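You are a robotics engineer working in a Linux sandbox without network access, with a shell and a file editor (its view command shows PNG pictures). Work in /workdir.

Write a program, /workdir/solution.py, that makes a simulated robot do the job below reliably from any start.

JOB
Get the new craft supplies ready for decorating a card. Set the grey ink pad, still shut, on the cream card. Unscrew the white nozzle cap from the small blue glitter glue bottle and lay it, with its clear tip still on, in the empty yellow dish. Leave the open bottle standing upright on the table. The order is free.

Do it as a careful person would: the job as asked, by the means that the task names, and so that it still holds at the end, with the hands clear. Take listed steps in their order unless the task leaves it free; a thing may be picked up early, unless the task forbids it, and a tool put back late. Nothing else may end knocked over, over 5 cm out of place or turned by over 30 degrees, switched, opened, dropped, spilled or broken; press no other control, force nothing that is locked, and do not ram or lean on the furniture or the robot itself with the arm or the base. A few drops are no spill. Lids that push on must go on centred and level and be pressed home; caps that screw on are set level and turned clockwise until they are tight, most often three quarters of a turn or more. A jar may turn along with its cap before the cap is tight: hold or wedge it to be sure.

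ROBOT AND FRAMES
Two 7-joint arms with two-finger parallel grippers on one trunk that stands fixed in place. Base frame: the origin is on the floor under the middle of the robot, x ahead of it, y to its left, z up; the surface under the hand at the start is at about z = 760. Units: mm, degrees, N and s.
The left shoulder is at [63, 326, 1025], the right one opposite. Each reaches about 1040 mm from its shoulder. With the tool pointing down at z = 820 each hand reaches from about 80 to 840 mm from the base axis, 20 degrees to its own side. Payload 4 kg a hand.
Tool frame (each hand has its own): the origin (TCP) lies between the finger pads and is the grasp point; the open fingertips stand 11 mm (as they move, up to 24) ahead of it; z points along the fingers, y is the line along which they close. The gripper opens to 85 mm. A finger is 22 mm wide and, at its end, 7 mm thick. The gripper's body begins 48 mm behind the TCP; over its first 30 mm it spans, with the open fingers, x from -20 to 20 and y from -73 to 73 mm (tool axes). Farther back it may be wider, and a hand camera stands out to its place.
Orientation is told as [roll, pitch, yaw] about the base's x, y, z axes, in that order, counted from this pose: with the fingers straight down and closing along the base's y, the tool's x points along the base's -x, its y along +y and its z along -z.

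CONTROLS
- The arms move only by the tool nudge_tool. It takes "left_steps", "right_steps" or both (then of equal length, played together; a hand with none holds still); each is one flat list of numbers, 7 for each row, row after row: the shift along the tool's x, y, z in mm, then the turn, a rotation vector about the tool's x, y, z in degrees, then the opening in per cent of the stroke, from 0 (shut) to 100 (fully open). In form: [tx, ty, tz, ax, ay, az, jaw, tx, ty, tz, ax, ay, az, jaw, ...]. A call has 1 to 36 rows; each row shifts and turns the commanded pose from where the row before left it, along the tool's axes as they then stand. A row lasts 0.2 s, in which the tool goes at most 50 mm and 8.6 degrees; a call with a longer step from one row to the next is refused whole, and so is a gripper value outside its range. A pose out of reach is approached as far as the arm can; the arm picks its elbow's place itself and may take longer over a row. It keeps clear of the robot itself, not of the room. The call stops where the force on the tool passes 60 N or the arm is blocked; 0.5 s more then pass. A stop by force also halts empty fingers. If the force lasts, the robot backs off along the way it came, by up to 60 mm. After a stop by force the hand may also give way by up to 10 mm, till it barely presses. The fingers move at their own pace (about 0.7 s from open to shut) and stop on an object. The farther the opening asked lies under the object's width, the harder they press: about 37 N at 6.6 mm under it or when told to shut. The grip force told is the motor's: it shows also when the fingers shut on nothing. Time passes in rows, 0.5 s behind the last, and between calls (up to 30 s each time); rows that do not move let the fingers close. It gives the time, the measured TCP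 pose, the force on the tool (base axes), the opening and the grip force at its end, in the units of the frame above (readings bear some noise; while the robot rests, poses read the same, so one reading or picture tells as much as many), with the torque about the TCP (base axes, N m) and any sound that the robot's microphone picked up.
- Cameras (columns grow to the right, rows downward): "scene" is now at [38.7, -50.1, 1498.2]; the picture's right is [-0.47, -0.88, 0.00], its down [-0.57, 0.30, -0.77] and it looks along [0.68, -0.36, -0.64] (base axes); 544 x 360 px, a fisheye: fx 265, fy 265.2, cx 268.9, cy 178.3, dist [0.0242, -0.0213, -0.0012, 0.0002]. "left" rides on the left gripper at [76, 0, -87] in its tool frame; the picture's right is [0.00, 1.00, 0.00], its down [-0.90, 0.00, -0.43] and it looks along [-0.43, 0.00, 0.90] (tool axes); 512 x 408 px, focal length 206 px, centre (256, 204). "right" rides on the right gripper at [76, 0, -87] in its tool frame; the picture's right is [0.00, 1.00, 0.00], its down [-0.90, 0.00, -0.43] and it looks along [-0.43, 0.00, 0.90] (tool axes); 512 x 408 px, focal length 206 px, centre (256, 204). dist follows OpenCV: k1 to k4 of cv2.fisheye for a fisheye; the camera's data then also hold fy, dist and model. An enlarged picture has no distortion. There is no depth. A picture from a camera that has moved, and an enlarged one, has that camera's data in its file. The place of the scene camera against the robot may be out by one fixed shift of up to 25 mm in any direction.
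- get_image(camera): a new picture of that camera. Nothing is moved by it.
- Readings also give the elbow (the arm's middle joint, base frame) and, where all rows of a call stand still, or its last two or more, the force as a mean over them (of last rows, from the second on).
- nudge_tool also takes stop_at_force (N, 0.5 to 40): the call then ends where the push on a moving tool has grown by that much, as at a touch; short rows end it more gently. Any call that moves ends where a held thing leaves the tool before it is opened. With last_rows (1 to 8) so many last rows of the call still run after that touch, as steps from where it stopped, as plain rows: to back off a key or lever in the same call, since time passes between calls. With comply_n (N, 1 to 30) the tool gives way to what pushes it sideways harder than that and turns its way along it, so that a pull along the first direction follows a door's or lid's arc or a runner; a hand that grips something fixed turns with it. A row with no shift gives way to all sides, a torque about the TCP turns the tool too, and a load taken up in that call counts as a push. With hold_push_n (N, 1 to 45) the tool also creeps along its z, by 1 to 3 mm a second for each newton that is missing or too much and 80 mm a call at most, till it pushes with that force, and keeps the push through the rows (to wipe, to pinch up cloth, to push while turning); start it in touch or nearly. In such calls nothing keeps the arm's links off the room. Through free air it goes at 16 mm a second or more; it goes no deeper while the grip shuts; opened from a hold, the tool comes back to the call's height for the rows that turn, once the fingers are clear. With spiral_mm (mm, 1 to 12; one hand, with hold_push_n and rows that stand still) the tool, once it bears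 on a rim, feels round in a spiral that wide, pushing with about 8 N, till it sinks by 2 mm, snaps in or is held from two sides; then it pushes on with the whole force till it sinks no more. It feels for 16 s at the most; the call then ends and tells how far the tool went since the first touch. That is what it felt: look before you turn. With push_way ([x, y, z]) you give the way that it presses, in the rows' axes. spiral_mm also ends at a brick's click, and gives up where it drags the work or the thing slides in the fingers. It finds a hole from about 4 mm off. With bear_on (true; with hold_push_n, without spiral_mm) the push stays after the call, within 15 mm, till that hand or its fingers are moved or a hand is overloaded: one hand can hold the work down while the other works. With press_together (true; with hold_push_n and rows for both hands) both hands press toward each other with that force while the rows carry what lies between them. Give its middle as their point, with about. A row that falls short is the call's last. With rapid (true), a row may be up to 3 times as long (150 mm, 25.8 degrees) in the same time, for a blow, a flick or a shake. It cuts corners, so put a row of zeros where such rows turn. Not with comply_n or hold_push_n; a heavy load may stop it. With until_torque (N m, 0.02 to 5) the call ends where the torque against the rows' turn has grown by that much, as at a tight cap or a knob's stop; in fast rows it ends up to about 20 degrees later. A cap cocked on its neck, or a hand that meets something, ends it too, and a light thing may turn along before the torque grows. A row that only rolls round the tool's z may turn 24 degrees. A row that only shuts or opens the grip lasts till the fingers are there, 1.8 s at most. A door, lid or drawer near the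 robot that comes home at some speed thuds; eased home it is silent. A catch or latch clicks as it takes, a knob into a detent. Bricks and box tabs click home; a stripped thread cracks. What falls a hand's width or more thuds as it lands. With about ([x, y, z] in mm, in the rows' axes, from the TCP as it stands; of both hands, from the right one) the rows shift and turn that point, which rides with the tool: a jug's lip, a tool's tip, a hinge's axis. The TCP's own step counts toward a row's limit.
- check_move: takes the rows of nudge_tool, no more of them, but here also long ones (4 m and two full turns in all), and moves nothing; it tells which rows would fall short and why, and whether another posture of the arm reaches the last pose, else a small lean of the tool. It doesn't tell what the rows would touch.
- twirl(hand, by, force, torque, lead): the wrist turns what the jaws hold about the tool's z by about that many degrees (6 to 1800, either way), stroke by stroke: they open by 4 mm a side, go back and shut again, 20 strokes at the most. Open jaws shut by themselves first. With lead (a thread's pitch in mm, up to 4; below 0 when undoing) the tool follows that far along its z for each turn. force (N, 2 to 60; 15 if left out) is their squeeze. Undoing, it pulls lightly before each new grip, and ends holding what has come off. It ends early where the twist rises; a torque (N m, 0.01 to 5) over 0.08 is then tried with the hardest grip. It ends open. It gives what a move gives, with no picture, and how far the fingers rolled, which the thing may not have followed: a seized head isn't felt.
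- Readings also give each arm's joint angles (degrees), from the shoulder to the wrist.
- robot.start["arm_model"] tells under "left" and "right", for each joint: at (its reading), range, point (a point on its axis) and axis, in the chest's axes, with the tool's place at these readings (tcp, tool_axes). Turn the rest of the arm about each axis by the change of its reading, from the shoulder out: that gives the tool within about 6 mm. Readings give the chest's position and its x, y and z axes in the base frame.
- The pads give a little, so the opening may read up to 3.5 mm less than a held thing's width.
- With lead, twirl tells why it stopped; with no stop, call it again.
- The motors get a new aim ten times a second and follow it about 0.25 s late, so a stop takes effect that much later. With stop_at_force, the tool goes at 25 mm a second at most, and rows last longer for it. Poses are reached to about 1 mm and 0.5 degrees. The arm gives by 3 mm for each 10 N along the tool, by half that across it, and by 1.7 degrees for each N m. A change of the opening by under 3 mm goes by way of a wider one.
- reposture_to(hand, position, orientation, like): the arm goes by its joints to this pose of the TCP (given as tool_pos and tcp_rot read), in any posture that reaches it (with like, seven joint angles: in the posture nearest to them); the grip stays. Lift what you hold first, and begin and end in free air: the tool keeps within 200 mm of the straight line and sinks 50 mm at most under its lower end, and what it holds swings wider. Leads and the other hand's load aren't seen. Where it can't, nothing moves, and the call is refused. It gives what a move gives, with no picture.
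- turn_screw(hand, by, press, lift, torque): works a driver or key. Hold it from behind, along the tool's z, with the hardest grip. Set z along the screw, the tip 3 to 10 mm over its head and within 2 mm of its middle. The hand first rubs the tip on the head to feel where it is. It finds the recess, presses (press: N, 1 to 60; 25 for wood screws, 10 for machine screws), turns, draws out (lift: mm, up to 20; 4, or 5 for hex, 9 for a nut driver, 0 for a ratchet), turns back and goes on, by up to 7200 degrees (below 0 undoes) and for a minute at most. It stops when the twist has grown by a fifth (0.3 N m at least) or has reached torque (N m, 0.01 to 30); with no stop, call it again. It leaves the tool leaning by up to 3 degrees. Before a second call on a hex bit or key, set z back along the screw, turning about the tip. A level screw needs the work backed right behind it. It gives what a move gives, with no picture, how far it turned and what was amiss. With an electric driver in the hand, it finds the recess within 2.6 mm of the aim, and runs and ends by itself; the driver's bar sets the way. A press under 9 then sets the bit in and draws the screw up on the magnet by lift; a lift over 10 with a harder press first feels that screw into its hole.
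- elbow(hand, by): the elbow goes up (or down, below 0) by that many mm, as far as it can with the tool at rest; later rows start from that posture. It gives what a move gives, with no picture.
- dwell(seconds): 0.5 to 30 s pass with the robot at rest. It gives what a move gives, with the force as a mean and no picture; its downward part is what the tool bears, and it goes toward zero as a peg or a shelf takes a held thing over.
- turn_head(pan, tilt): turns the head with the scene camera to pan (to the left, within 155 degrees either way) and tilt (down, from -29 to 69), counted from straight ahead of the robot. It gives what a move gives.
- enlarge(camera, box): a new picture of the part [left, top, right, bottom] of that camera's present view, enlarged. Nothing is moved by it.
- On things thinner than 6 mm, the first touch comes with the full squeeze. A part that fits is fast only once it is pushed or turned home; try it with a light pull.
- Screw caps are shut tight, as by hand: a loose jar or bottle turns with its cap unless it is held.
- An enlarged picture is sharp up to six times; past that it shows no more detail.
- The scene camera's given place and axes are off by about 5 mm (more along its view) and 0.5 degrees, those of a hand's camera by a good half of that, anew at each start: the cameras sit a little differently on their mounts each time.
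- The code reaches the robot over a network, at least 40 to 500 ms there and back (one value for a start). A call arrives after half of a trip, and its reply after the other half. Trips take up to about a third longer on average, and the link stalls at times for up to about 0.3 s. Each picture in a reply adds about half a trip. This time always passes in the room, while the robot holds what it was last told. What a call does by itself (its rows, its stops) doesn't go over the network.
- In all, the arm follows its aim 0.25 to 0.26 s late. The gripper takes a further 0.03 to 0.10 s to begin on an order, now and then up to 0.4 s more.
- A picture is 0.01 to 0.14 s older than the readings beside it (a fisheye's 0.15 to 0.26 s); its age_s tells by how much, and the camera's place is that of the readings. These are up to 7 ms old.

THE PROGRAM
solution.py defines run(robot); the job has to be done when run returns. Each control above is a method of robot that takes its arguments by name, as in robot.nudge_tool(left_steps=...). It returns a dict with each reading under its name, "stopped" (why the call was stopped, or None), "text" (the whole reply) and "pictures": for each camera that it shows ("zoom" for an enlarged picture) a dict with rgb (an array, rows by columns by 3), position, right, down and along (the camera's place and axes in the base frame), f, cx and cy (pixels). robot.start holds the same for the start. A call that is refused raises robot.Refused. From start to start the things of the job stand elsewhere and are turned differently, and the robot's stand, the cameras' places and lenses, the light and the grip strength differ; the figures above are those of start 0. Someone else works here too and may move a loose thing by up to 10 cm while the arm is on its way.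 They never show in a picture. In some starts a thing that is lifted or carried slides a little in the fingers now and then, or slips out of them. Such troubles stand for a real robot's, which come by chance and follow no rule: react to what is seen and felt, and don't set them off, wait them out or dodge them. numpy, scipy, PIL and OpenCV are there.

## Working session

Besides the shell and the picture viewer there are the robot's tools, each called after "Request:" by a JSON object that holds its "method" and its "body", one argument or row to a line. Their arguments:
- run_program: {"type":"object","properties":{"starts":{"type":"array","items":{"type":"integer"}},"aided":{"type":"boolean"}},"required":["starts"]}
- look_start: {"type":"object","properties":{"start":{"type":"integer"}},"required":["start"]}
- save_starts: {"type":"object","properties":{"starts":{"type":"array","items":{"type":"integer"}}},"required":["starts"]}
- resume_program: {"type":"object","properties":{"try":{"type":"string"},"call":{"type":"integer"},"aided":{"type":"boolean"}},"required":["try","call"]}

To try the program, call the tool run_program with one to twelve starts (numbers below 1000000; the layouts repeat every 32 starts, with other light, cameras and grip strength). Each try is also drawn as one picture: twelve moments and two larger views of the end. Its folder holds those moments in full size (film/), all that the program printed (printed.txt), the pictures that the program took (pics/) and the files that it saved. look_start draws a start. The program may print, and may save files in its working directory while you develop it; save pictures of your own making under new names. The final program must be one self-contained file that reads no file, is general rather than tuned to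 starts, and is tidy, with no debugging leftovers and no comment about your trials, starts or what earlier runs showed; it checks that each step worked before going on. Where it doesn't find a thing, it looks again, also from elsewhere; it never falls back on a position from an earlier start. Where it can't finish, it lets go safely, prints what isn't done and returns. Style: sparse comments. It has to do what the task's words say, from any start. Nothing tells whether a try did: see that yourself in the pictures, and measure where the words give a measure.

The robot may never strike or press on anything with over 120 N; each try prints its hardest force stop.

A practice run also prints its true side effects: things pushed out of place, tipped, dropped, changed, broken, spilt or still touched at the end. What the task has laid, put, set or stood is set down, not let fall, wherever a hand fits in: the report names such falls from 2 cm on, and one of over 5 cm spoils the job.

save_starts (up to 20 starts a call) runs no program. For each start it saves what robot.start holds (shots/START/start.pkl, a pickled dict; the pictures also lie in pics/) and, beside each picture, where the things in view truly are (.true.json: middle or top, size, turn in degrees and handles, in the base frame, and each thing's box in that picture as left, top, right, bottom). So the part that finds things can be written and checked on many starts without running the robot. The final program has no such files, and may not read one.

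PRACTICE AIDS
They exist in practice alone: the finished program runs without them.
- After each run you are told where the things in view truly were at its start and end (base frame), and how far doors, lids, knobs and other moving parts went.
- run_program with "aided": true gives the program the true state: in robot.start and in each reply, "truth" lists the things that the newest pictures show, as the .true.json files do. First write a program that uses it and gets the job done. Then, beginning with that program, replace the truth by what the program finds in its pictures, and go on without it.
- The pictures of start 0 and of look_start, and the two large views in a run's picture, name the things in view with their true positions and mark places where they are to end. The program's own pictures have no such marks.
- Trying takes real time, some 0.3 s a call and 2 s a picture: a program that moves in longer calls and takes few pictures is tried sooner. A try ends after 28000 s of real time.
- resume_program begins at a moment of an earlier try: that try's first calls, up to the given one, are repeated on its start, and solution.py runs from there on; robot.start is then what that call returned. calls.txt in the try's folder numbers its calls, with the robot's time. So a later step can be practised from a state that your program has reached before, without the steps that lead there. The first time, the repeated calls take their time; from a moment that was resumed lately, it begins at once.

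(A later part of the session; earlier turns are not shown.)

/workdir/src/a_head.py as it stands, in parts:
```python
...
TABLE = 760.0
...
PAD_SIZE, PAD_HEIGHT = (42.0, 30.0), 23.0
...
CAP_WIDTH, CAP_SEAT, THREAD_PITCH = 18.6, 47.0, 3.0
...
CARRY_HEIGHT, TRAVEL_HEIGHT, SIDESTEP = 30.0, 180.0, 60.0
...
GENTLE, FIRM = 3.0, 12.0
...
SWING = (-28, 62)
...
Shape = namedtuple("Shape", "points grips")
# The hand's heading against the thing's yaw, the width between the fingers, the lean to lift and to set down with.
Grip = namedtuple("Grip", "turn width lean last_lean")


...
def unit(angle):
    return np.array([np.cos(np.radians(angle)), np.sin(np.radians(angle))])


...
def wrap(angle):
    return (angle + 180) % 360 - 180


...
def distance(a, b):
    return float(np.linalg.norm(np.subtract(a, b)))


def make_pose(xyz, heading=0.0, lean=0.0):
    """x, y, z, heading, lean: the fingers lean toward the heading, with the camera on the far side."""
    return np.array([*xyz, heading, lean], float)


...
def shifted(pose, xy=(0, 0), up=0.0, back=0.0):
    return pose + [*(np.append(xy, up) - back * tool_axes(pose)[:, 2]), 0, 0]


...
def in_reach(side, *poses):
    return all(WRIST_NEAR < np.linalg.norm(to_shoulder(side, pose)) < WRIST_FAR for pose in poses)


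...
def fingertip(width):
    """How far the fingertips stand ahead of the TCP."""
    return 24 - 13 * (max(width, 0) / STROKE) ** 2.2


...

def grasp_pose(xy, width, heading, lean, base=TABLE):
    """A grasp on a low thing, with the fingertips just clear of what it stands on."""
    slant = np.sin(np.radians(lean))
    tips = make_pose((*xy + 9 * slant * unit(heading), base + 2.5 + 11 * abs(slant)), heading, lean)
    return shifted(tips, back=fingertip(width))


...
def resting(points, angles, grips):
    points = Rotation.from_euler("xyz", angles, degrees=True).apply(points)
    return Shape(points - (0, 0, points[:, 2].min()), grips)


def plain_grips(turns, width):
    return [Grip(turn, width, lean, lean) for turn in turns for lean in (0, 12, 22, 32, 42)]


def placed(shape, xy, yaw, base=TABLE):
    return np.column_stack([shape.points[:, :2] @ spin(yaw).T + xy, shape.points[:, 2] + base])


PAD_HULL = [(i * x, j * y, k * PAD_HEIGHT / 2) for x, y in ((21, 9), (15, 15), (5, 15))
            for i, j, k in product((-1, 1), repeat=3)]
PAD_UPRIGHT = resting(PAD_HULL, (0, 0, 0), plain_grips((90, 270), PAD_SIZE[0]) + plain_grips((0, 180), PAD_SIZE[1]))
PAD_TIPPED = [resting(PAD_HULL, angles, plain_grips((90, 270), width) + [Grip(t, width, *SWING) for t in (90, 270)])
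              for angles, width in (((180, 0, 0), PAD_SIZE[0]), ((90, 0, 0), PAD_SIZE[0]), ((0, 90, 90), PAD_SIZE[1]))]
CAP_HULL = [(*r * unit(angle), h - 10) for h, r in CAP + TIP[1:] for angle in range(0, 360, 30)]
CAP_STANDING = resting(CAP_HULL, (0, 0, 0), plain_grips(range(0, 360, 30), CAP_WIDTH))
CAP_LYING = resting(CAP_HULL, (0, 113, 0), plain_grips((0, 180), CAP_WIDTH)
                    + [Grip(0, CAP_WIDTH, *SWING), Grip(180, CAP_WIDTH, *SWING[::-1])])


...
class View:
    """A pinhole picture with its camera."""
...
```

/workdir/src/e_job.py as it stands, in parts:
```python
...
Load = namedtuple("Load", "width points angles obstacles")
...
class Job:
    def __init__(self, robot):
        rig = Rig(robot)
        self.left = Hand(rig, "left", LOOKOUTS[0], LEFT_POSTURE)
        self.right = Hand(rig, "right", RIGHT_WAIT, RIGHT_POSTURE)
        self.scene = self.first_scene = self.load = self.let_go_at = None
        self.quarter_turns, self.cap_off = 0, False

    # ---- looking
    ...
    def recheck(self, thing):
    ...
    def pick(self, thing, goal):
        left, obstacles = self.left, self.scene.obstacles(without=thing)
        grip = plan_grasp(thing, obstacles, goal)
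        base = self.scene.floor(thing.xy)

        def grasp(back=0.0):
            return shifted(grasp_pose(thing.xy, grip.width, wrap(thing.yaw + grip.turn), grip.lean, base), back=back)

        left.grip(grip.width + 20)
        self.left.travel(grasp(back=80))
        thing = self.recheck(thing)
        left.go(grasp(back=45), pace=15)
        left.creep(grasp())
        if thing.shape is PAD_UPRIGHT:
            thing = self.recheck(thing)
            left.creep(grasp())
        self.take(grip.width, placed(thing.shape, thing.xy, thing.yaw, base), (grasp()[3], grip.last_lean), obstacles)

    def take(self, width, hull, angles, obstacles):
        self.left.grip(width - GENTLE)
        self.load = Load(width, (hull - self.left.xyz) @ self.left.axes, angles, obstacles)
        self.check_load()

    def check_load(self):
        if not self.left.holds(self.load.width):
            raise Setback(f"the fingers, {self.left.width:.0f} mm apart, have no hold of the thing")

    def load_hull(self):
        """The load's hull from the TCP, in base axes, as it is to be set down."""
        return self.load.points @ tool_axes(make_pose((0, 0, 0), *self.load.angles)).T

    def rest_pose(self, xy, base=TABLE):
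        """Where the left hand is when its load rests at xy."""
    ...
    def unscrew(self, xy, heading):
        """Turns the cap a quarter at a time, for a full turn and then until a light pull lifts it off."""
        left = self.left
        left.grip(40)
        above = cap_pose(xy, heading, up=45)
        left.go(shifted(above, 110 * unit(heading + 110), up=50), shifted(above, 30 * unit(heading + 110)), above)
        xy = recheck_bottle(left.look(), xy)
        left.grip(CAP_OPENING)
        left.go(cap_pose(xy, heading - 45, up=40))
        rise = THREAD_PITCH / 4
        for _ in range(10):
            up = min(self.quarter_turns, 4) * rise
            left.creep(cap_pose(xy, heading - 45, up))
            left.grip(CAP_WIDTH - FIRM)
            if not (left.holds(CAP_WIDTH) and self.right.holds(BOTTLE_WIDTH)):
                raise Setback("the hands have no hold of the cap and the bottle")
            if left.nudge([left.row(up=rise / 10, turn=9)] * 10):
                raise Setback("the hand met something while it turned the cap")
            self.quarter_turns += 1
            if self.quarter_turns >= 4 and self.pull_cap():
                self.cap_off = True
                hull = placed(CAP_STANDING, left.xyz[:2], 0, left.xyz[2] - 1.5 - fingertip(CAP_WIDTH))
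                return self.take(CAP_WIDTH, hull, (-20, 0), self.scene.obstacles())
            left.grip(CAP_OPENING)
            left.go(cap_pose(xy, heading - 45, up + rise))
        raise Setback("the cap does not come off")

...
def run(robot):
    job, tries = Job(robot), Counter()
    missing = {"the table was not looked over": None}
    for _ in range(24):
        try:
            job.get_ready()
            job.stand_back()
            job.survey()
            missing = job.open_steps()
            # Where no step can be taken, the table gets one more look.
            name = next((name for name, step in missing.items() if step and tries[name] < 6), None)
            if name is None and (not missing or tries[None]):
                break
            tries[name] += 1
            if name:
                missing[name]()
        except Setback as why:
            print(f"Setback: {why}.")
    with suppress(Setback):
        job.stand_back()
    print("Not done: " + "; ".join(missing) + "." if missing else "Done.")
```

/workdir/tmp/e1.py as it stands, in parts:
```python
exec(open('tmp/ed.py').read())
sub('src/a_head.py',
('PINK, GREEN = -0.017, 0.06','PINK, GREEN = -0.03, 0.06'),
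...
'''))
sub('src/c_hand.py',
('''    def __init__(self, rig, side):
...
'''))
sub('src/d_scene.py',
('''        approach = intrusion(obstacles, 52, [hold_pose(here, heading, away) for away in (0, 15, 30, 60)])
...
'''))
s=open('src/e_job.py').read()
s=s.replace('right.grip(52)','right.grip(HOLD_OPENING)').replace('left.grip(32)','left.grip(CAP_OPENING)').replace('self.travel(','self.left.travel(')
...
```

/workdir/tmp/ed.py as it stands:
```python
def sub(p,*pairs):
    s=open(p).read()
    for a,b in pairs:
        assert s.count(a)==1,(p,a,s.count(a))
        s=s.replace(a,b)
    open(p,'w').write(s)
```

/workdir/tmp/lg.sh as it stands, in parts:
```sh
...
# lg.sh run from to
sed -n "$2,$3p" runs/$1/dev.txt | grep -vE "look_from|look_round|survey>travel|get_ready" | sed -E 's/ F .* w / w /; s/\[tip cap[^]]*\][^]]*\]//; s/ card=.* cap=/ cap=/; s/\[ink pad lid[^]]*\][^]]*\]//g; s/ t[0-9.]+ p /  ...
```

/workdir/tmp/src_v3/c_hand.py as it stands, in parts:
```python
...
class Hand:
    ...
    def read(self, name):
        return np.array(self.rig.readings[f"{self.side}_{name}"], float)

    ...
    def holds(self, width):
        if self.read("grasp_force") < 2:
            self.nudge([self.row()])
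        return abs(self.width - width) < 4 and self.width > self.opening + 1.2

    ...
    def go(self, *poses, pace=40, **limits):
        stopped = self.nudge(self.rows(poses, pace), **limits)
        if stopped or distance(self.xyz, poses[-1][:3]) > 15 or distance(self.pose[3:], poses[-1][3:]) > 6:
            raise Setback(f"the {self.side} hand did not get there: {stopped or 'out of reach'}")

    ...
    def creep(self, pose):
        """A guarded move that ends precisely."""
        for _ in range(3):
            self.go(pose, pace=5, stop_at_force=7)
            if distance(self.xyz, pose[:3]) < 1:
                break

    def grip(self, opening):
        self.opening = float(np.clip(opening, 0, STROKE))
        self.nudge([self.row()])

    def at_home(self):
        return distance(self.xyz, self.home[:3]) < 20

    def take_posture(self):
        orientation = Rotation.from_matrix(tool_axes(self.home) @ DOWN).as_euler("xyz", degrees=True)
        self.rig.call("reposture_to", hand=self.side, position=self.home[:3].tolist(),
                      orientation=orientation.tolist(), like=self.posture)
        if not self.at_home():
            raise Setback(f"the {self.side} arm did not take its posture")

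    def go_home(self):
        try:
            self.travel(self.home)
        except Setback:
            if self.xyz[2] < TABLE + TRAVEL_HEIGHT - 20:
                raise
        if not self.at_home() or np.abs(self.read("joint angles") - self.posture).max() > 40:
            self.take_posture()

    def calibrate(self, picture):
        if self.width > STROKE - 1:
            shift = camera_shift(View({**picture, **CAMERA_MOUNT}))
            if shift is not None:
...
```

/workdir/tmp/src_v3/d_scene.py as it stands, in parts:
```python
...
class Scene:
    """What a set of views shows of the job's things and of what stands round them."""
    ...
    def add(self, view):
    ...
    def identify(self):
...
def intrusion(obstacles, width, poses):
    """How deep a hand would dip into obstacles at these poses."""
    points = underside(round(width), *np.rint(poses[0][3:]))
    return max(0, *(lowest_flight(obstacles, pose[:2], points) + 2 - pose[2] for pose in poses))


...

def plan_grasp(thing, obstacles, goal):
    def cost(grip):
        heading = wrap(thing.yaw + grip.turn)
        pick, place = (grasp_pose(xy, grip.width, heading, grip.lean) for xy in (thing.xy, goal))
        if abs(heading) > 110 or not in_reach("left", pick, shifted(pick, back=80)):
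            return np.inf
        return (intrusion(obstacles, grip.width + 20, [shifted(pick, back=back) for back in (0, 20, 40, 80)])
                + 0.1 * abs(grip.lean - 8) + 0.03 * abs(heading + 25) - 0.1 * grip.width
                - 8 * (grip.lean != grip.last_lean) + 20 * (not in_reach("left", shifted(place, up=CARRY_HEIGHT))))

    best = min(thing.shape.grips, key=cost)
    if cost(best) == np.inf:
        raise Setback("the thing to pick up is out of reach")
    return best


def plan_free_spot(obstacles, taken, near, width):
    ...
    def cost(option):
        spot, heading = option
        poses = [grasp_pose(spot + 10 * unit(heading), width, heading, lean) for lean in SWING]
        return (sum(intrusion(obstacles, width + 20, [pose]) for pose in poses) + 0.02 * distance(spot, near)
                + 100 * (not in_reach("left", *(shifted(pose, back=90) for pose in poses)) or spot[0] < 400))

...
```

View /workdir/tmp/a.png

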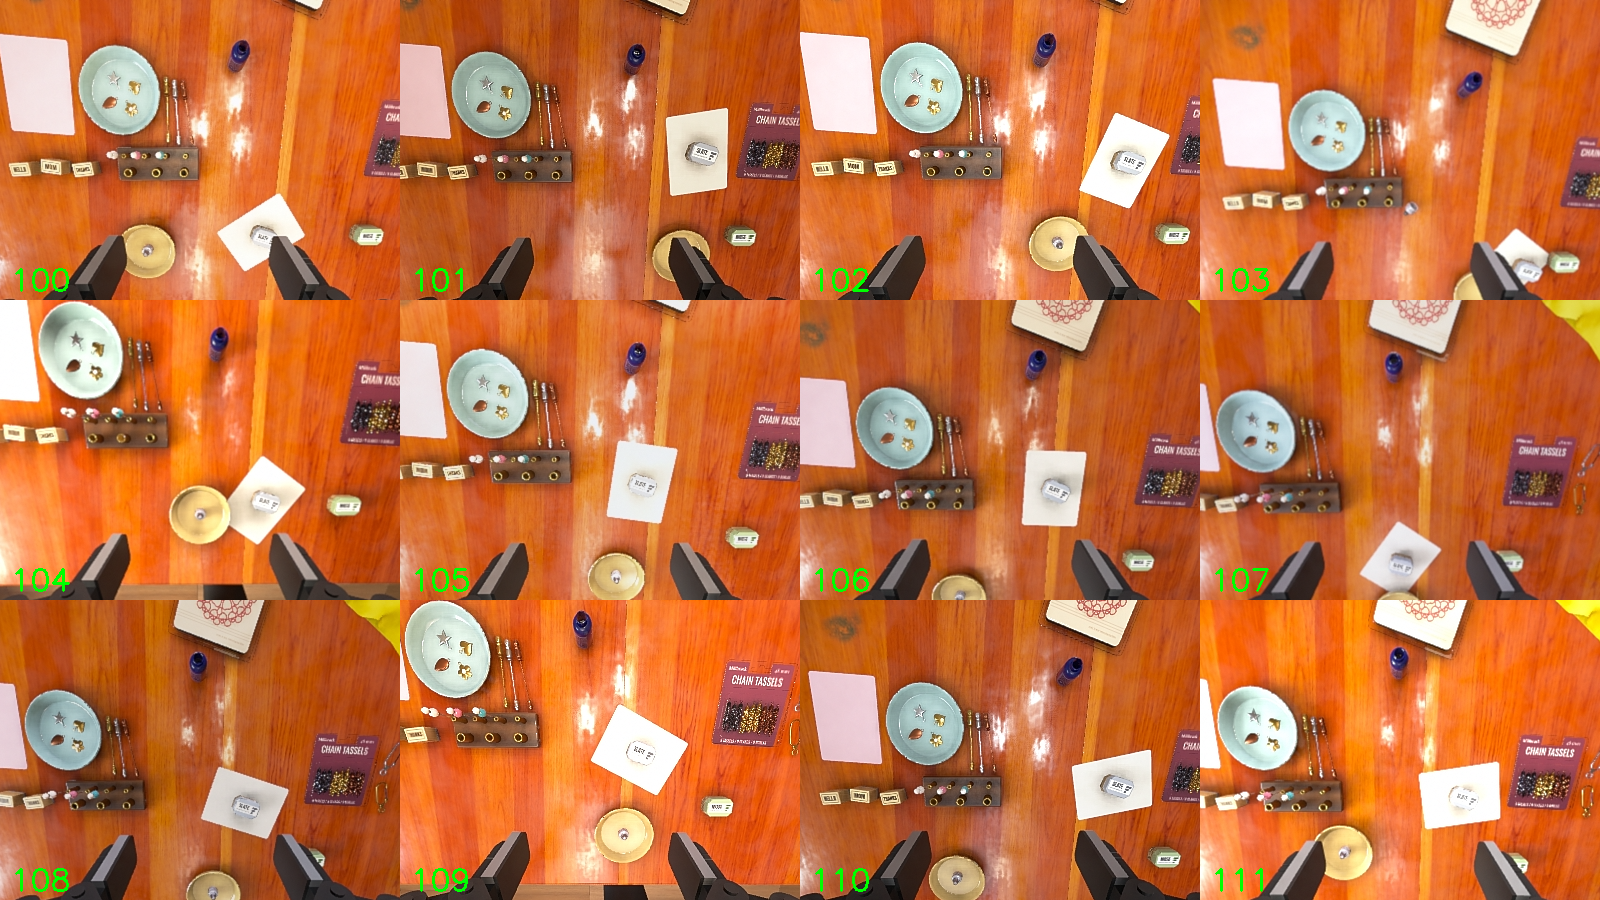

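View /workdir/tmp/b.png

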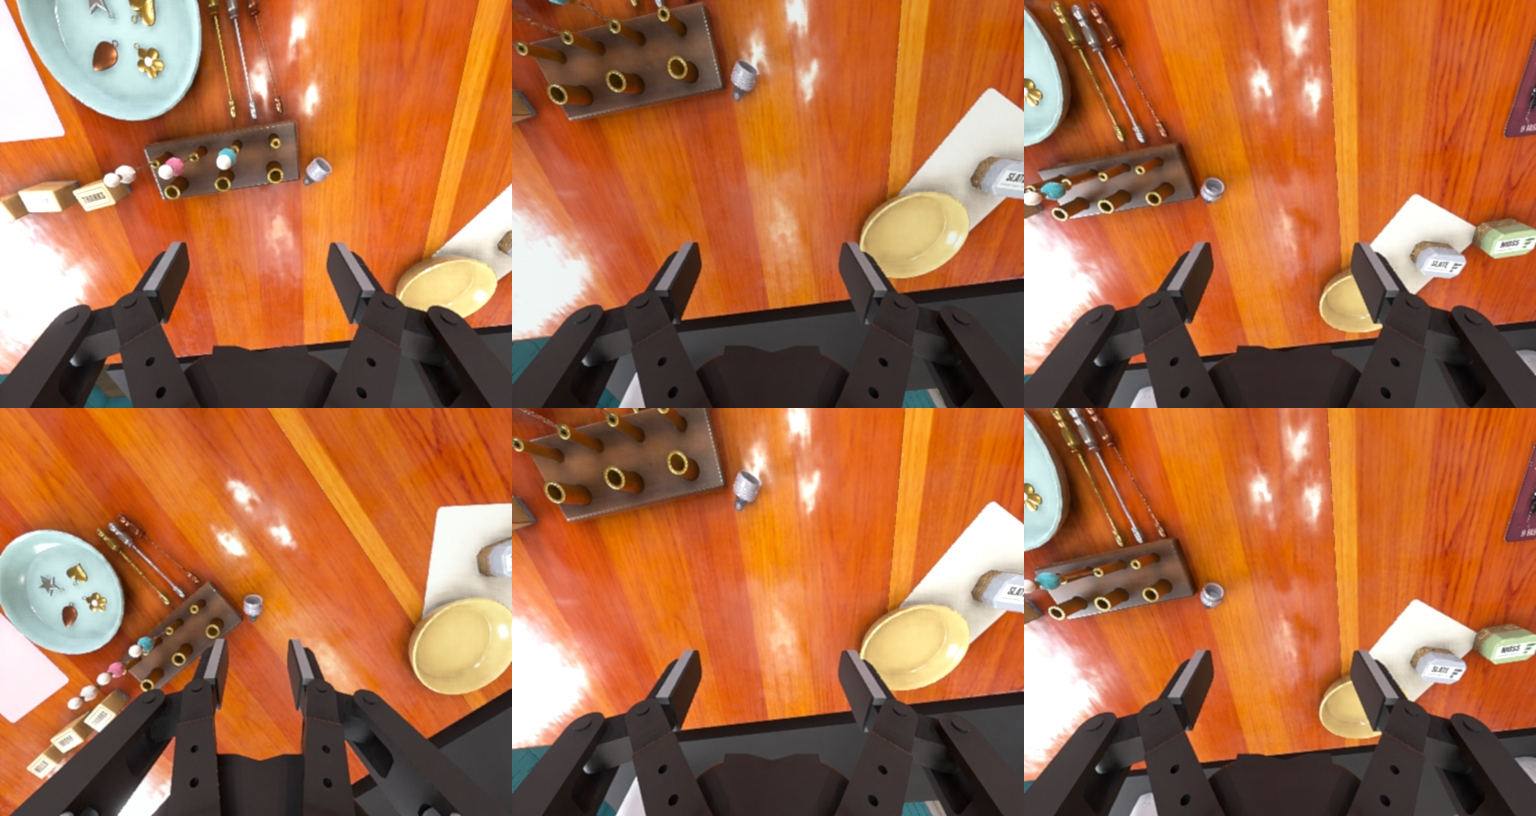

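```bash
cd /workdir && rm -rf tmp/src_v4 && cp -r src tmp/src_v4 && cat > tmp/e2.py <<'EOF'
exec(open('tmp/ed.py').read())
sub('src/a_head.py',
('''# The hand's heading against the thing's yaw, the width between the fingers, the lean to lift and to set down with.
Grip = namedtuple("Grip", "turn width lean last_lean")
''','''# The hand's heading against the thing's yaw, the width between the fingers, the lean to lift and to set down with,
# and how far ahead of the thing's middle the fingers close.
Grip = namedtuple("Grip", "turn width lean last_lean ahead", defaults=(0,))
'''),
('''def grasp_pose(xy, width, heading, lean, base=TABLE):
    """A grasp on a low thing, with the fingertips just clear of what it stands on."""
    slant = np.sin(np.radians(lean))
    tips = make_pose((*xy + 9 * slant * unit(heading), base + 2.5 + 11 * abs(slant)), heading, lean)
    return shifted(tips, back=fingertip(width))
''','''def grasp_pose(xy, yaw, grip, base=TABLE):
    """A grasp on a low thing, with the fingertips just clear of what it stands on."""
    heading, slant = wrap(yaw + grip.turn), np.sin(np.radians(grip.lean))
    tips = (*xy + (grip.ahead + 9 * slant) * unit(heading), base + 2.5 + 11 * abs(slant))
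    return shifted(make_pose(tips, heading, grip.lean), back=fingertip(grip.width))
'''),
('''def plain_grips(turns, width):
    return [Grip(turn, width, lean, lean) for turn in turns for lean in (0, 12, 22, 32, 42)]
''','''def plain_grips(turns, width):
    return [Grip(turn, width, lean, lean, ahead)
            for turn, lean, ahead in product(turns, (0, 12, 22, 32, 42), (0, -7, 7))]
'''),
('''CAP_LYING = resting(CAP_HULL, (0, 113, 0), plain_grips((0, 180), CAP_WIDTH)
                    + [Grip(0, CAP_WIDTH, *SWING), Grip(180, CAP_WIDTH, *SWING[::-1])])
''','''CAP_LYING = resting(CAP_HULL, (0, 113, 0), [Grip(0, CAP_WIDTH, *SWING), Grip(180, CAP_WIDTH, *SWING[::-1])]
                    + plain_grips((0, 180), CAP_WIDTH) + plain_grips((30, 150, 210, 330), CAP_WIDTH + 4)
                    + plain_grips((60, 90, 120, 240, 270, 300), CAP_WIDTH + 8))
'''))
sub('src/d_scene.py',
('''def plan_grasp(thing, obstacles, goal):
    def cost(grip):
        heading = wrap(thing.yaw + grip.turn)
        pick, place = (grasp_pose(xy, grip.width, heading, grip.lean) for xy in (thing.xy, goal))
        if abs(heading) > 110 or not in_reach("left", pick, shifted(pick, back=80)):
            return np.inf
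        return (intrusion(obstacles, grip.width + 20, [shifted(pick, back=back) for back in (0, 20, 40, 80)])
                + 0.1 * abs(grip.lean - 8) + 0.03 * abs(heading + 25) - 0.1 * grip.width
                - 8 * (grip.lean != grip.last_lean) + 20 * (not in_reach("left", shifted(place, up=CARRY_HEIGHT))))
''','''def plan_grasp(thing, obstacles, goal, failed):
    """The grip with the most room round it, unlike those that failed at this place."""
    def cost(grip):
        pick, place = (grasp_pose(xy, thing.yaw, grip) for xy in (thing.xy, goal))
        if abs(pick[3]) > 110 or not in_reach("left", pick, shifted(pick, back=80)):
            return np.inf
        alike = sum(distance(xy, thing.xy) < 12 and abs(wrap(2 * (heading - pick[3]))) < 40 for xy, heading in failed)
        return (intrusion(obstacles, grip.width + 20, [shifted(pick, back=back) for back in (0, 20, 40, 80)])
                + 0.1 * abs(grip.lean - 8) + 0.03 * abs(pick[3] + 25) + 0.5 * abs(grip.ahead) - 0.1 * grip.width
                + 3 * (grip.turn != 0) * (thing.shape is CAP_LYING) + 12 * alike
                - 8 * (grip.lean != grip.last_lean) + 20 * (not in_reach("left", shifted(place, up=CARRY_HEIGHT))))
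'''.replace("3 * (grip.turn != 0) * (thing.shape is CAP_LYING)","3 * (thing.shape is CAP_LYING and grip.width > CAP_WIDTH)")),
('''        poses = [grasp_pose(spot + 10 * unit(heading), width, heading, lean) for lean in SWING]
''','''        poses = [grasp_pose(spot, heading, Grip(0, width, lean, lean, 10)) for lean in SWING]
'''))
sub('src/e_job.py',
('''        self.quarter_turns, self.cap_off = 0, False
''','''        self.quarter_turns, self.cap_off, self.failed_grasps = 0, False, []
'''),
('''        grip = plan_grasp(thing, obstacles, goal)
''','''        grip = plan_grasp(thing, obstacles, goal, self.failed_grasps)
'''),
('''            return shifted(grasp_pose(thing.xy, grip.width, wrap(thing.yaw + grip.turn), grip.lean, base), back=back)
''','''            return shifted(grasp_pose(thing.xy, thing.yaw, grip, base), back=back)
'''),
('''        left.go(grasp(back=45), pace=15)
        left.creep(grasp())
        if thing.shape is PAD_UPRIGHT:
            thing = self.recheck(thing)
            left.creep(grasp())
        self.take(grip.width, placed(thing.shape, thing.xy, thing.yaw, base), (grasp()[3], grip.last_lean), obstacles)

    def take(self, width, hull, angles, obstacles):
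        self.left.grip(width - GENTLE)
        self.load = Load(width, (hull - self.left.xyz) @ self.left.axes, angles, obstacles)
        self.check_load()
''','''        try:
            left.go(grasp(back=45), pace=15)
            left.creep(grasp())
            if thing.shape is PAD_UPRIGHT:
                thing = self.recheck(thing)
                left.creep(grasp())
            # A thing that is gripped askew may swivel to its narrow side.
            widths = {grip.width, min(other.width for other in thing.shape.grips)}
            self.take(widths, placed(thing.shape, thing.xy, thing.yaw, base), (grasp()[3], grip.last_lean), obstacles)
        except Setback:
            self.failed_grasps.append((thing.xy, grasp()[3]))
            raise

    def take(self, widths, hull, angles, obstacles):
        for width in sorted(widths, reverse=True):
            self.left.grip(width - GENTLE)
            if self.left.holds(width):
                break
        self.load = Load(width, (hull - self.left.xyz) @ self.left.axes, angles, obstacles)
        self.check_load()
'''),
('return self.take(CAP_WIDTH, hull,','return self.take([CAP_WIDTH], hull,'),
('tries[name] < 6','tries[name] < 8'))
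EOF
python tmp/e2.py; ls runs/024_start103/pics | grep left.png | head -8 | tr '\n' ' '; cat runs/024_start103/pics/008_left.json; grep -n "" runs/024_start103/calls.txt | sed -n 92,114p | tr '\n' ';'; cat tmp/exp2.py
```

```text
000_left.png 008_left.png 012_left.png 015_left.png 018_left.png 021_left.png 024_left.png 029_left.png {"position": [527.3, 270.0, 1098.0], "right": [-0.0036, -1.0, 0.0057], "down": [-0.904, 0.0057, 0.4275], "along": [-0.4275, -0.0036, -0.904], "f": 206.5, "cx": 256.0, "cy": 204.0, "age_s": 0.086}92:92 202.4 s nudge_tool;93:93 204.3 s nudge_tool;94:94 206.2 s nudge_tool;95:95 207.8 s nudge_tool;96:96 210.4 s nudge_tool;97:97 211.9 s nudge_tool;98:98 213.4 s nudge_tool;99:99 215.6 s nudge_tool;100:100 217.3 s nudge_tool;101:101 220.8 s nudge_tool;102:102 222.4 s nudge_tool;103:103 229.4 s nudge_tool;104:104 230.6 s nudge_tool;105:105 232.5 s nudge_tool;106:106 234.0 s nudge_tool;107:107 235.7 s nudge_tool;108:108 238.7 s nudge_tool;109:109 240.4 s nudge_tool;110:110 240.9 s get_image;111:111 246.4 s nudge_tool;112:112 246.8 s get_image;113:113 251.4 s nudge_tool;114:114 251.8 s get_image;
# dev: tip the pad on purpose once, and lay the cap on its side once
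_move_pad, _lay = Job.move_pad, Job.lay_cap
def _variant(self): return int(round(self.first_scene.card.xy[0] / 2 + self.first_scene.dish.xy[1] / 2)) % 3
def _mp(self):
    if not _STATE.get("tipped") and EXP_PAD:
        _STATE["tipped"] = True
        pad = self.scene.pad
        self.pick(pad, pad.xy)
        self.load = self.load._replace(angles=(self.load.angles[0], self.load.angles[1] + 60 if self.load.angles[1] < 5 else -28))
        if self.load.angles[1] < 0 and self.left.pose[4] < 25:
            self.load = self.load._replace(angles=(self.load.angles[0], 70))
        return self.put_aside()
    _move_pad(self)
def _lc(self):
    if not _STATE.get("dropped"):
        _STATE["dropped"] = True
        v = EXP_WHERE if EXP_WHERE is not None else _variant(self)
        print("variant", v)
        self.load = self.load._replace(angles=(-60, 55))
        if v == 0: return self.put_aside()
        rest = self.rest_pose(self.scene.dish.xy, TABLE + 22) if v == 1 else self.rest_pose(self.scene.card.xy + 42 * unit(self.scene.card.yaw + 90), TABLE + 22)
        self.carry(rest)
        return self.set_down(rest)
    _lay(self)
Job.move_pad, Job.lay_cap = _mp, _lc
EXP_PAD, EXP_WHERE = True, None
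```

```bash
cd /workdir && cat > tmp/e3.py <<'EOF'
exec(open('tmp/ed.py').read())
sub('src/a_head.py',
('''# The hand's heading against the thing's yaw, the width between the fingers, the lean to lift and to set down with,
# and how far ahead of the thing's middle the fingers close.
Grip = namedtuple("Grip", "turn width lean last_lean ahead", defaults=(0,))
''','''# The hand's heading against the thing's yaw, the width between the fingers, the lean to lift and to set down with,
# how far ahead of the thing's middle the fingers close, and how much less the grip is liked than others.
Grip = namedtuple("Grip", "turn width lean last_lean ahead drawback", defaults=(0, 0))
'''),
('''def plain_grips(turns, width):
    return [Grip(turn, width, lean, lean, ahead)
            for turn, lean, ahead in product(turns, (0, 12, 22, 32, 42), (0, -7, 7))]
''','''def plain_grips(turns, width, drawback=0):
    return [Grip(turn, width, lean, lean, ahead, drawback + abs(ahead) / 2)
            for turn, lean, ahead in product(turns, (0, 12, 22, 32, 42), (0, -7, 7))]


def righting_grips(turns, width, leans=SWING):
    return [Grip(turn, width, *leans, drawback=-8) for turn in turns]
'''),
('''PAD_UPRIGHT = resting(PAD_HULL, (0, 0, 0), plain_grips((90, 270), PAD_SIZE[0]) + plain_grips((0, 180), PAD_SIZE[1]))
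PAD_TIPPED = [resting(PAD_HULL, angles, plain_grips((90, 270), width) + [Grip(t, width, *SWING) for t in (90, 270)])
''','''PAD_UPRIGHT = resting(PAD_HULL, (0, 0, 0), plain_grips((90, 270), PAD_SIZE[0]) + plain_grips((0, 180), PAD_SIZE[1], 1))
PAD_TIPPED = [resting(PAD_HULL, angles, plain_grips((90, 270), width) + righting_grips((90, 270), width))
'''),
('''CAP_LYING = resting(CAP_HULL, (0, 113, 0), [Grip(0, CAP_WIDTH, *SWING), Grip(180, CAP_WIDTH, *SWING[::-1])]
                    + plain_grips((0, 180), CAP_WIDTH) + plain_grips((30, 150, 210, 330), CAP_WIDTH + 4)
                    + plain_grips((60, 90, 120, 240, 270, 300), CAP_WIDTH + 8))
''','''CAP_LYING = resting(CAP_HULL, (0, 113, 0),
                    righting_grips([0], CAP_WIDTH) + righting_grips([180], CAP_WIDTH, SWING[::-1])
                    + plain_grips((0, 180), CAP_WIDTH) + plain_grips((30, 150, 210, 330), CAP_WIDTH + 4, 2)
                    + plain_grips((60, 90, 120, 240, 270, 300), CAP_WIDTH + 8, 4))
'''))
sub('src/d_scene.py',
('''                + 0.1 * abs(grip.lean - 8) + 0.03 * abs(pick[3] + 25) + 0.5 * abs(grip.ahead) - 0.1 * grip.width
                + 3 * (thing.shape is CAP_LYING and grip.width > CAP_WIDTH) + 12 * alike
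                - 8 * (grip.lean != grip.last_lean) + 20 * (not in_reach("left", shifted(place, up=CARRY_HEIGHT))))
''','''                + grip.drawback + 12 * alike + 0.1 * abs(grip.lean - 8) + 0.03 * abs(pick[3] + 25)
                + 20 * (not in_reach("left", shifted(place, up=CARRY_HEIGHT))))
'''))
EOF
python tmp/e3.py; cat >> tmp/dev.py <<'EOF'

_plan_grasp = plan_grasp
def plan_grasp(thing, obstacles, goal, failed):
    g = _plan_grasp(thing, obstacles, goal, failed)
    p = grasp_pose(thing.xy, thing.yaw, g)
    print("GRIP", tuple(g), "heading", round(p[3]), "dip", round(intrusion(obstacles, g.width + 20, [p]), 1), file=_LOG, flush=True)
    return g
EOF
cat > tmp/exp5.py <<'EOF'

# dev: resume after the cap has left the bottle
import glob, json
_init = Job.__init__
def _resumed(self, robot):
    robot.start["pictures"] = {s: robot.get_image(camera=s)["pictures"][s] for s in ("left", "right")}
    _init(self, robot)
    self.left.ready = self.right.ready = self.cap_off = True
    self.let_go_at = np.array([500.0, 20.0])
    s = Scene()
    for f in sorted(glob.glob(RUN + "/pics/*_left.png"))[1:6]:
        s.add(View({**json.load(open(f[:-3] + "json")), "rgb": cv2.imread(f)[..., ::-1]}))
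        v = s.views[-1]
        v.seen[235:] = 0
    s.identify()
    self.first_scene = s
Job.__init__ = _resumed
RUN = "/workdir/runs/024_start103"
EOF
./build.sh tmp/dev.py tmp/exp5.py; awk 'length>120' src/*.py
```

```text
1350 solution.py
```

Request:
{"method": "resume_program", "body": {
  "try": "024_start103",
  "call": 108,
  "aided": true
}}

```text
start 103: the program ran to its end; ended at 652 s after 179 calls; force stops 0; side effects: none; picture: runs/025_start103/film.png
truly, at the start (base frame, mm): ink pad middle [630.0, -17.0, 769.0], turned -108.0 degrees; card blank middle [360.0, -112.0, 760.0], turned 53.0 degrees; glitter glue bottle middle [689.0, 2.0, 787.0], turned -32.0 degrees; sorting dish top [314.0, -55.0, 765.0], turned 99.0 degrees; tassel pack lid middle [522.0, -237.0, 769.0], turned to -0.0 degrees (shut 0.0, open 168.0); tassel chain middle [524.0, -227.0, 764.0], turned to 0.0 degrees (shut 0.0, open 75.0); tassel chain middle [526.0, -236.0, 764.0], turned to 0.0 degrees (shut 0.0, open 75.0); tassel chain middle [527.0, -246.0, 764.0], turned to 0.0 degrees (shut 0.0, open 75.0); tassel chain middle [527.0, -216.0, 764.0], turned to 0.0 degrees (shut 0.0, open 75.0); tassel chain middle [507.0, -235.0, 764.0], turned to 0.0 degrees (shut 0.0, open 75.0); tassel chain middle [505.0, -226.0, 764.0], turned to 0.0 degrees (shut 0.0, open 75.0); tassel chain middle [508.0, -245.0, 764.0], turned to 0.0 degrees (shut 0.0, open 75.0); tassel chain middle [523.0, -255.0, 764.0], turned to 0.0 degrees (shut 0.0, open 75.0); tassel chain middle [509.0, -215.0, 764.0], turned to 0.0 degrees (shut 0.0, open 75.0); tassel chain middle [526.0, -207.0, 764.0], turned to 0.0 degrees (shut 0.0, open 75.0); tassel chain middle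 [505.0, -254.0, 764.0], turned to 0.0 degrees (shut 0.0, open 75.0)
truly, at the end (base frame, mm): card blank middle [360.0, -112.0, 760.0], turned 53.0 degrees; glitter glue bottle middle [669.0, 2.0, 787.0], turned -31.0 degrees; sorting dish top [314.0, -55.0, 765.0], turned 99.0 degrees; tip cap middle [309.0, -53.0, 784.0], turned 76.0 degrees; nozzle cap middle [309.0, -53.0, 776.0], turned 76.0 degrees; ink pad lid middle [363.0, -136.0, 778.0], turned -108.0 degrees; sorting dish middle [314.0, -55.0, 771.0], turned 99.0 degrees; ink pad lid middle [380.0, -201.0, 778.0], turned -90.0 degrees; ink pad middle [380.0, -200.0, 769.0], turned -90.0 degrees; charm stand middle [508.0, -420.0, 826.0], turned -90.0 degrees; tassel pack middle [540.0, -236.0, 762.0], turned -93.0 degrees; plastic shopping bag middle [849.0, -373.0, 769.0]; stick pin stand middle [502.0, 164.0, 780.0], turned -90.0 degrees; UV resin bottle middle [515.0, -610.0, 801.0], turned -90.0 degrees; doily pack lid middle [796.0, -38.0, 772.0], turned to -0.0 degrees (shut 0.0, open 168.0); doily stencil middle [787.0, -36.0, 771.0], turned -108.0 degrees
truly, parts that move: tassel pack lid turns from 0 (shut) to 168 (open) degrees: -0 at the start, -0 to -0 on the way, -0 at the end; tassel chain turns from 0 (shut) to 75 (open) degrees: 0 at the start, 0 to 0 on the way, 0 at the end; tassel chain turns from 0 (shut) to 75 (open) degrees: 0 at the start, 0 to 0 on the way, 0 at the end; tassel chain turns from 0 (shut) to 75 (open) degrees: 0 at the start, 0 to 0 on the way, 0 at the end; tassel chain turns from 0 (shut) to 75 (open) degrees: 0 at the start, 0 to 0 on the way, 0 at the end; tassel chain turns from 0 (shut) to 75 (open) degrees: 0 at the start, 0 to 0 on the way, 0 at the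 end; tassel chain turns from 0 (shut) to 75 (open) degrees: 0 at the start, 0 to 0 on the way, 0 at the end; tassel chain turns from 0 (shut) to 75 (open) degrees: 0 at the start, 0 to 0 on the way, 0 at the end
Setback: the fingers, 16 mm apart, have no hold of the thing.
Setback: the fingers, 16 mm apart, have no hold of the thing.
Setback: the fingers, 16 mm apart, have no hold of the thing.
Setback: reposture_to was refused: it found no way there; nothing moved.
Done.
```

```bash
cd /workdir && grep -vE "look_from|look_round|go_home>travel|>look |FIT|stand_back" runs/025_start103/dev.txt | sed -E 's/ T -?[0-9.]+ w / w /; s/\[tip cap[^]]*\][^]]*\]//; s/SCENE.* cap=/SCENE cap=/; s/\[ink pad[^]]*\][^]]*\]//g; s/ t[0-9.]+ p / /; s/ J \[[^]]*\]//; s/ r [-0-9.,]+ F/ F/' | cut -c1-170 | head -70; grep -B3 -A3 "SETBACK repos" runs/025_start103/dev.txt | cut -c1-220
```

```text
2 survey>travel l 449.6,271.0,1009.7 F 0.6,0.4,0.3 w 85.1 g 0.1
SCENE cap=('480.0,82.0', 140, 0.83, 0.0) tipped_pad=None capped=False views=5
GRIP (300, 26.6, 32, 32, -7, 7.5) heading 80 dip 0
19 shift>pick>grip l 460.3,19.4,859.7 F 0.0,0.4,-0.1 w 46.7 g 0.0
20 shift>pick>travel l 470.3,25.9,857.4 F 0.6,-0.2,0.1 w 46.7 g 0.0
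22 shift>pick l 475.4,44.1,825.3 F 0.1,-0.9,0.3 w 46.7 g 0.0
23 shift>pick>creep l 479.3,68.9,787.8 F -0.2,0.1,-0.5 w 46.7 g 0.0
24 shift>pick>creep l 479.6,67.6,788.5 F 0.3,-0.5,0.3 w 46.7 g 0.1
25 shift>pick>take>grip l 479.5,67.8,788.2 F 0.3,0.8,-0.3 w 23.2 g 0.0
26 shift>pick>take>holds l 479.5,67.8,788.2 F -0.4,0.0,0.1 w 23.2 g 0.0
27 shift>pick>take>grip l 479.7,66.8,789.4 F 0.0,-1.8,1.9 w 15.7 g 14.7
SETBACK the fingers, 16 mm apart, have no hold of the thing
32 survey>travel l 448.6,270.8,1012.7 F -0.2,0.0,0.5 w 85.2 g 0.0
SCENE cap=('481.0,83.0', 150, 0.82, 0.0) tipped_pad=None capped=False views=5
GRIP (270, 26.6, 42, 42, -7, 7.5) heading 60 dip 9.2
49 shift>pick>grip l 464.0,19.0,860.6 F 0.5,-0.8,1.0 w 47.2 g 0.0
50 shift>pick>travel l 446.3,23.4,846.3 F 0.2,0.0,-0.2 w 47.2 g 0.0
52 shift>pick l 459.4,43.1,820.2 F -0.2,1.4,1.1 w 47.2 g 0.1
53 shift>pick>creep l 475.6,68.0,787.3 F 0.1,-0.4,-0.7 w 47.2 g 0.1
54 shift>pick>creep l 473.5,68.6,787.4 F 0.1,-0.3,0.2 w 47.2 g 0.0
55 shift>pick>take>grip l 473.6,68.5,787.3 F -0.2,0.4,-0.7 w 23.7 g 0.0
56 shift>pick>take>holds l 473.6,68.6,787.3 F 0.5,-0.9,0.1 w 23.7 g 0.0
57 shift>pick>take>grip l 473.5,68.2,787.8 F -0.2,1.3,0.5 w 18.0 g 0.2 STOP in row 1 (left hand): the held thing left the tool; the commanded p [nozzle cap [481, 88, 769]
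58 shift>pick>take>holds l 473.5,68.2,787.8 F 0.8,0.6,-0.6 w 15.6 g 0.0
59 pick>take>check_load>holds l 473.5,68.2,787.8 F 0.3,0.6,1.3 w 15.6 g 0.1
SETBACK the fingers, 16 mm apart, have no hold of the thing
64 survey>travel l 448.9,270.8,1010.4 F -0.1,-0.1,-0.3 w 84.7 g 0.1
SCENE cap=('483.0,86.0', 140, 0.72, 0.0) tipped_pad=None capped=False views=5
GRIP (300, 26.6, 42, 42, -7, 7.5) heading 80 dip 0
81 shift>pick>grip l 465.7,19.8,861.0 F 0.5,0.4,-0.5 w 46.8 g 0.1
82 shift>pick>travel l 470.9,15.3,848.0 F -0.3,-0.4,-0.2 w 46.8 g 0.1
84 shift>pick l 475.1,41.7,819.2 F 0.2,0.0,-0.4 w 46.8 g 0.1
85 shift>pick>creep l 482.0,71.5,786.9 F 0.8,0.0,0.0 w 46.8 g 0.1
86 shift>pick>creep l 481.0,70.9,786.3 F -1.0,0.2,-0.4 w 46.8 g 0.0
87 shift>pick>take>grip l 481.4,70.7,786.5 F -0.8,0.4,-0.4 w 23.9 g 0.0
88 shift>pick>take>holds l 481.4,70.6,786.6 F -0.7,-0.1,0.5 w 23.9 g 0.1
89 shift>pick>take>grip l 481.0,70.2,785.9 F 0.1,0.6,-0.6 w 17.6 g 8.5 STOP in row 1 (left hand): the held thing left the tool; the commanded p
90 shift>put_aside>carry l 481.4,70.1,851.0 F 0.9,-0.1,0.2 w 15.5 g 0.0 STOP in row 10 (left hand): the held thing left the tool; the commanded  [nozzle cap [378, 26, 769
SETBACK the left hand did not get there: stopped in row 10 (left hand): the held thing left the tool; the commanded pose is now the measured one
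91 put_aside>set_down>check_load>holds l 481.6,70.4,851.0 F 0.2,-0.7,0.2 w 15.5 g 0.1
SETBACK the fingers, 16 mm apart, have no hold of the thing
94 survey>travel l 447.8,270.9,1008.2 F 0.1,-0.5,0.2 w 85.2 g 0.0
SCENE cap=('376.0,24.0', 40, 0.81, 0.0) tipped_pad=None capped=False views=5
GRIP (0, 18.6, -28, 62, 0, -8) heading 40 dip 0
111 shift>pick>grip l 354.3,-41.5,860.4 F -0.4,-0.4,0.0 w 39.3 g 0.1
112 shift>pick>travel l 408.6,53.2,858.8 F -1.1,0.3,-0.1 w 39.3 g 0.1
114 shift>pick l 398.0,40.8,827.5 F 0.0,-0.1,-0.5 w 39.3 g 0.1
115 shift>pick>creep l 380.8,28.0,788.5 F 0.7,0.2,-0.6 w 39.3 g 0.0
116 shift>pick>take>grip l 380.4,27.6,789.0 F 0.6,-1.1,0.2 w 18.7 g 12.8
117 shift>put_aside>carry l 397.7,48.7,809.4 F 0.6,-0.3,-0.7 w 18.7 g 12.0 [nozzle cap [401, 29, 807] y60.0 t25] 
118 shift>put_aside>set_down>feel l 397.7,50.4,781.3 F 1.5,0.6,0.3 w 18.7 g 12.9 STOP in row 12 (left hand): the force on the tool changed by as much as  [nozzle cap [401
119 shift>put_aside>set_down>grip l 398.2,49.8,781.2 F 0.1,0.6,0.2 w 34.7 g 0.0  [nozzle cap [399, 36, 771] y65.0 t0]
120 shift>put_aside>set_down l 384.9,118.2,819.9 F -0.3,0.4,0.5 w 34.7 g 0.1
124 survey>travel l 447.9,270.2,1010.6 F -0.2,-0.2,-0.4 w 85.2 g 0.0
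SETBACK reposture_to was refused: it found no way there; nothing moved
126 survey>travel l 449.6,270.4,1010.0 F -1.1,-0.5,0.5 w 85.2 g 0.2
127 survey>take_posture l 450.4,269.9,1010.2 F -0.2,-0.9,0.0 w 85.2 g 0.0
SCENE cap=('400.0,35.0', 0, 0.82, 0.0) tipped_pad=None capped=False views=5
GRIP (330, 18.6, 12, 12, 0, 0.0) heading -30 dip 0
144 fetch_cap>pick>grip l 380.4,-22.4,861.7 F 0.1,-0.7,0.0 w 38.9 g 0.0
145 fetch_cap>pick>travel l 382.7,44.5,865.4 F 0.5,1.0,-0.4 w 38.9 g 0.1
147 fetch_cap>pick l 387.6,42.1,831.8 F 0.1,-0.2,1.4 w 38.9 g 0.0
148 fetch_cap>pick>creep l 398.1,36.8,787.5 F 0.4,-0.3,1.3 w 38.9 g 0.1
149 fetch_cap>pick>creep l 395.6,37.2,788.1 F -0.6,0.2,-0.8 w 38.9 g 0.0
150 fetch_cap>pick>take>grip l 395.7,37.2,787.9 F 0.9,0.2,0.7 w 18.9 g 17.0
151 lay_cap>deliver>carry l 265.5,-36.4,824.4 F -0.2,0.6,0.3 w 18.9 g 16.8  [nozzle cap [266, -37, 808] y75.0 t12]
153 lay_cap>deliver>carry l 313.5,-57.1,823.1 F 0.8,0.0,0.0 w 18.9 g 16.4  [nozzle cap [314, -57, 807] y75.0 t12]
155 lay_cap>deliver>set_down>feel l 313.1,-56.8,794.3 F -0.6,0.1,1.1 w 18.9 g 16.3 STOP in row 12 (left hand): the force on the tool changed by as much as   [nozzle cap [
156 lay_cap>deliver>set_down>grip l 313.2,-56.8,794.3 F 0.3,-0.3,0.1 w 35.0 g 0.0  [nozzle cap [309, -53, 776] y76.0 t1]
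157 lay_cap>deliver>set_down l 312.6,-56.7,874.6 F 0.6,-0.5,-0.2 w 35.0 g 0.1
122 stand_back l t520.0 p 373.2,193.7,858.1 r 1.1,61.8,101.2 F 0.4,0.0,-0.3 T -0.05 w 34.7 g 0.1 J [-46, 50, -27, 134, 113, -42, -8]
123 stand_back>grip l t521.6 p 373.2,192.9,858.3 r 1.3,61.9,101.2 F 0.6,0.8,1.0 T 0.03 w 85.2 g 0.0 J [-46, 50, -27, 134, 113, -42, -9]
124 survey>travel l t528.2 p 447.9,270.2,1010.6 r -0.2,0.0,-179.8 F -0.2,-0.2,-0.4 T 0.01 w 85.2 g 0.0 J [44, 16, 46, 99, 168, -70, -176]
SETBACK reposture_to was refused: it found no way there; nothing moved
125 stand_back>grip l t529.7 p 447.9,270.3,1010.7 r -0.2,0.1,-179.9 F 0.4,0.5,-0.6 T 0.0 w 85.2 g 0.1 J [44, 16, 46, 99, 168, -70, -176]
126 survey>travel l t531.4 p 449.6,270.4,1010.0 r -0.2,0.1,-179.8 F -1.1,-0.5,0.5 T 0.01 w 85.2 g 0.2 J [48, 18, 52, 99, 166, -71, -173]
127 survey>take_posture l t543.6 p 450.4,269.9,1010.2 r 0.0,0.2,-179.8 F -0.2,-0.9,0.0 T 0.02 w 85.2 g 0.0 J [-16, 17, -31, 96, 9, 69, -18]
```

```bash
cd /workdir && cat > tmp/e4.py <<'EOF'
exec(open('tmp/ed.py').read())
sub('src/a_head.py',
('''    return [Grip(turn, width, lean, lean, ahead, drawback + abs(ahead) / 2)
            for turn, lean, ahead in product(turns, (0, 12, 22, 32, 42), (0, -7, 7))]
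''','''    ways = [*product((0, 12), (0, -5, 5)), (22, 0), (32, 0), (42, 0)]
    return [Grip(turn, width, lean, lean, ahead, drawback + abs(ahead) / 2) for turn in turns for lean, ahead in ways]
'''))
sub('src/c_hand.py',
('''        if not self.at_home() or np.abs(self.read("joint angles") - self.posture).max() > 40:
            self.take_posture()
''','''            self.take_posture()
        if np.abs(self.read("joint angles") - self.posture).max() > 40:
            with suppress(Setback):
                self.take_posture()
'''))
EOF
python tmp/e4.py; cat > tmp/lg2.sh <<'EOF'
#!/bin/sh
grep -E "SCENE|GRIP|SETBACK|take>grip|STOP|set_down>grip" runs/$1/dev.txt | sed -E 's/ T -?[0-9.]+ w / w /; s/\[tip cap[^]]*\][^]]*\]//; s/SCENE.* cap=/SCENE cap=/; s/ tipped_pad=None.*//; s/\[ink pad[^]]*\][^]]*\]//g; s/ t[0-9.]+ p / /; s/ J \[[^]]*\]//; s/ r [-0-9.,]+ F/ F/; s/in row [0-9]+ \(left hand\): //' | cut -c1-${2:-150}
EOF
chmod +x tmp/lg2.sh; ./build.sh tmp/dev.py tmp/exp5.py; awk 'length>120' src/*.py; sed -n '/def go_home/,/def calibrate/p' src/c_hand.py
```

```text
1352 solution.py
    def go_home(self):
        try:
            self.travel(self.home)
        except Setback:
            if self.xyz[2] < TABLE + TRAVEL_HEIGHT - 20:
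                raise
            self.take_posture()
        if np.abs(self.read("joint angles") - self.posture).max() > 40:
            with suppress(Setback):
                self.take_posture()

    def calibrate(self, picture):
```

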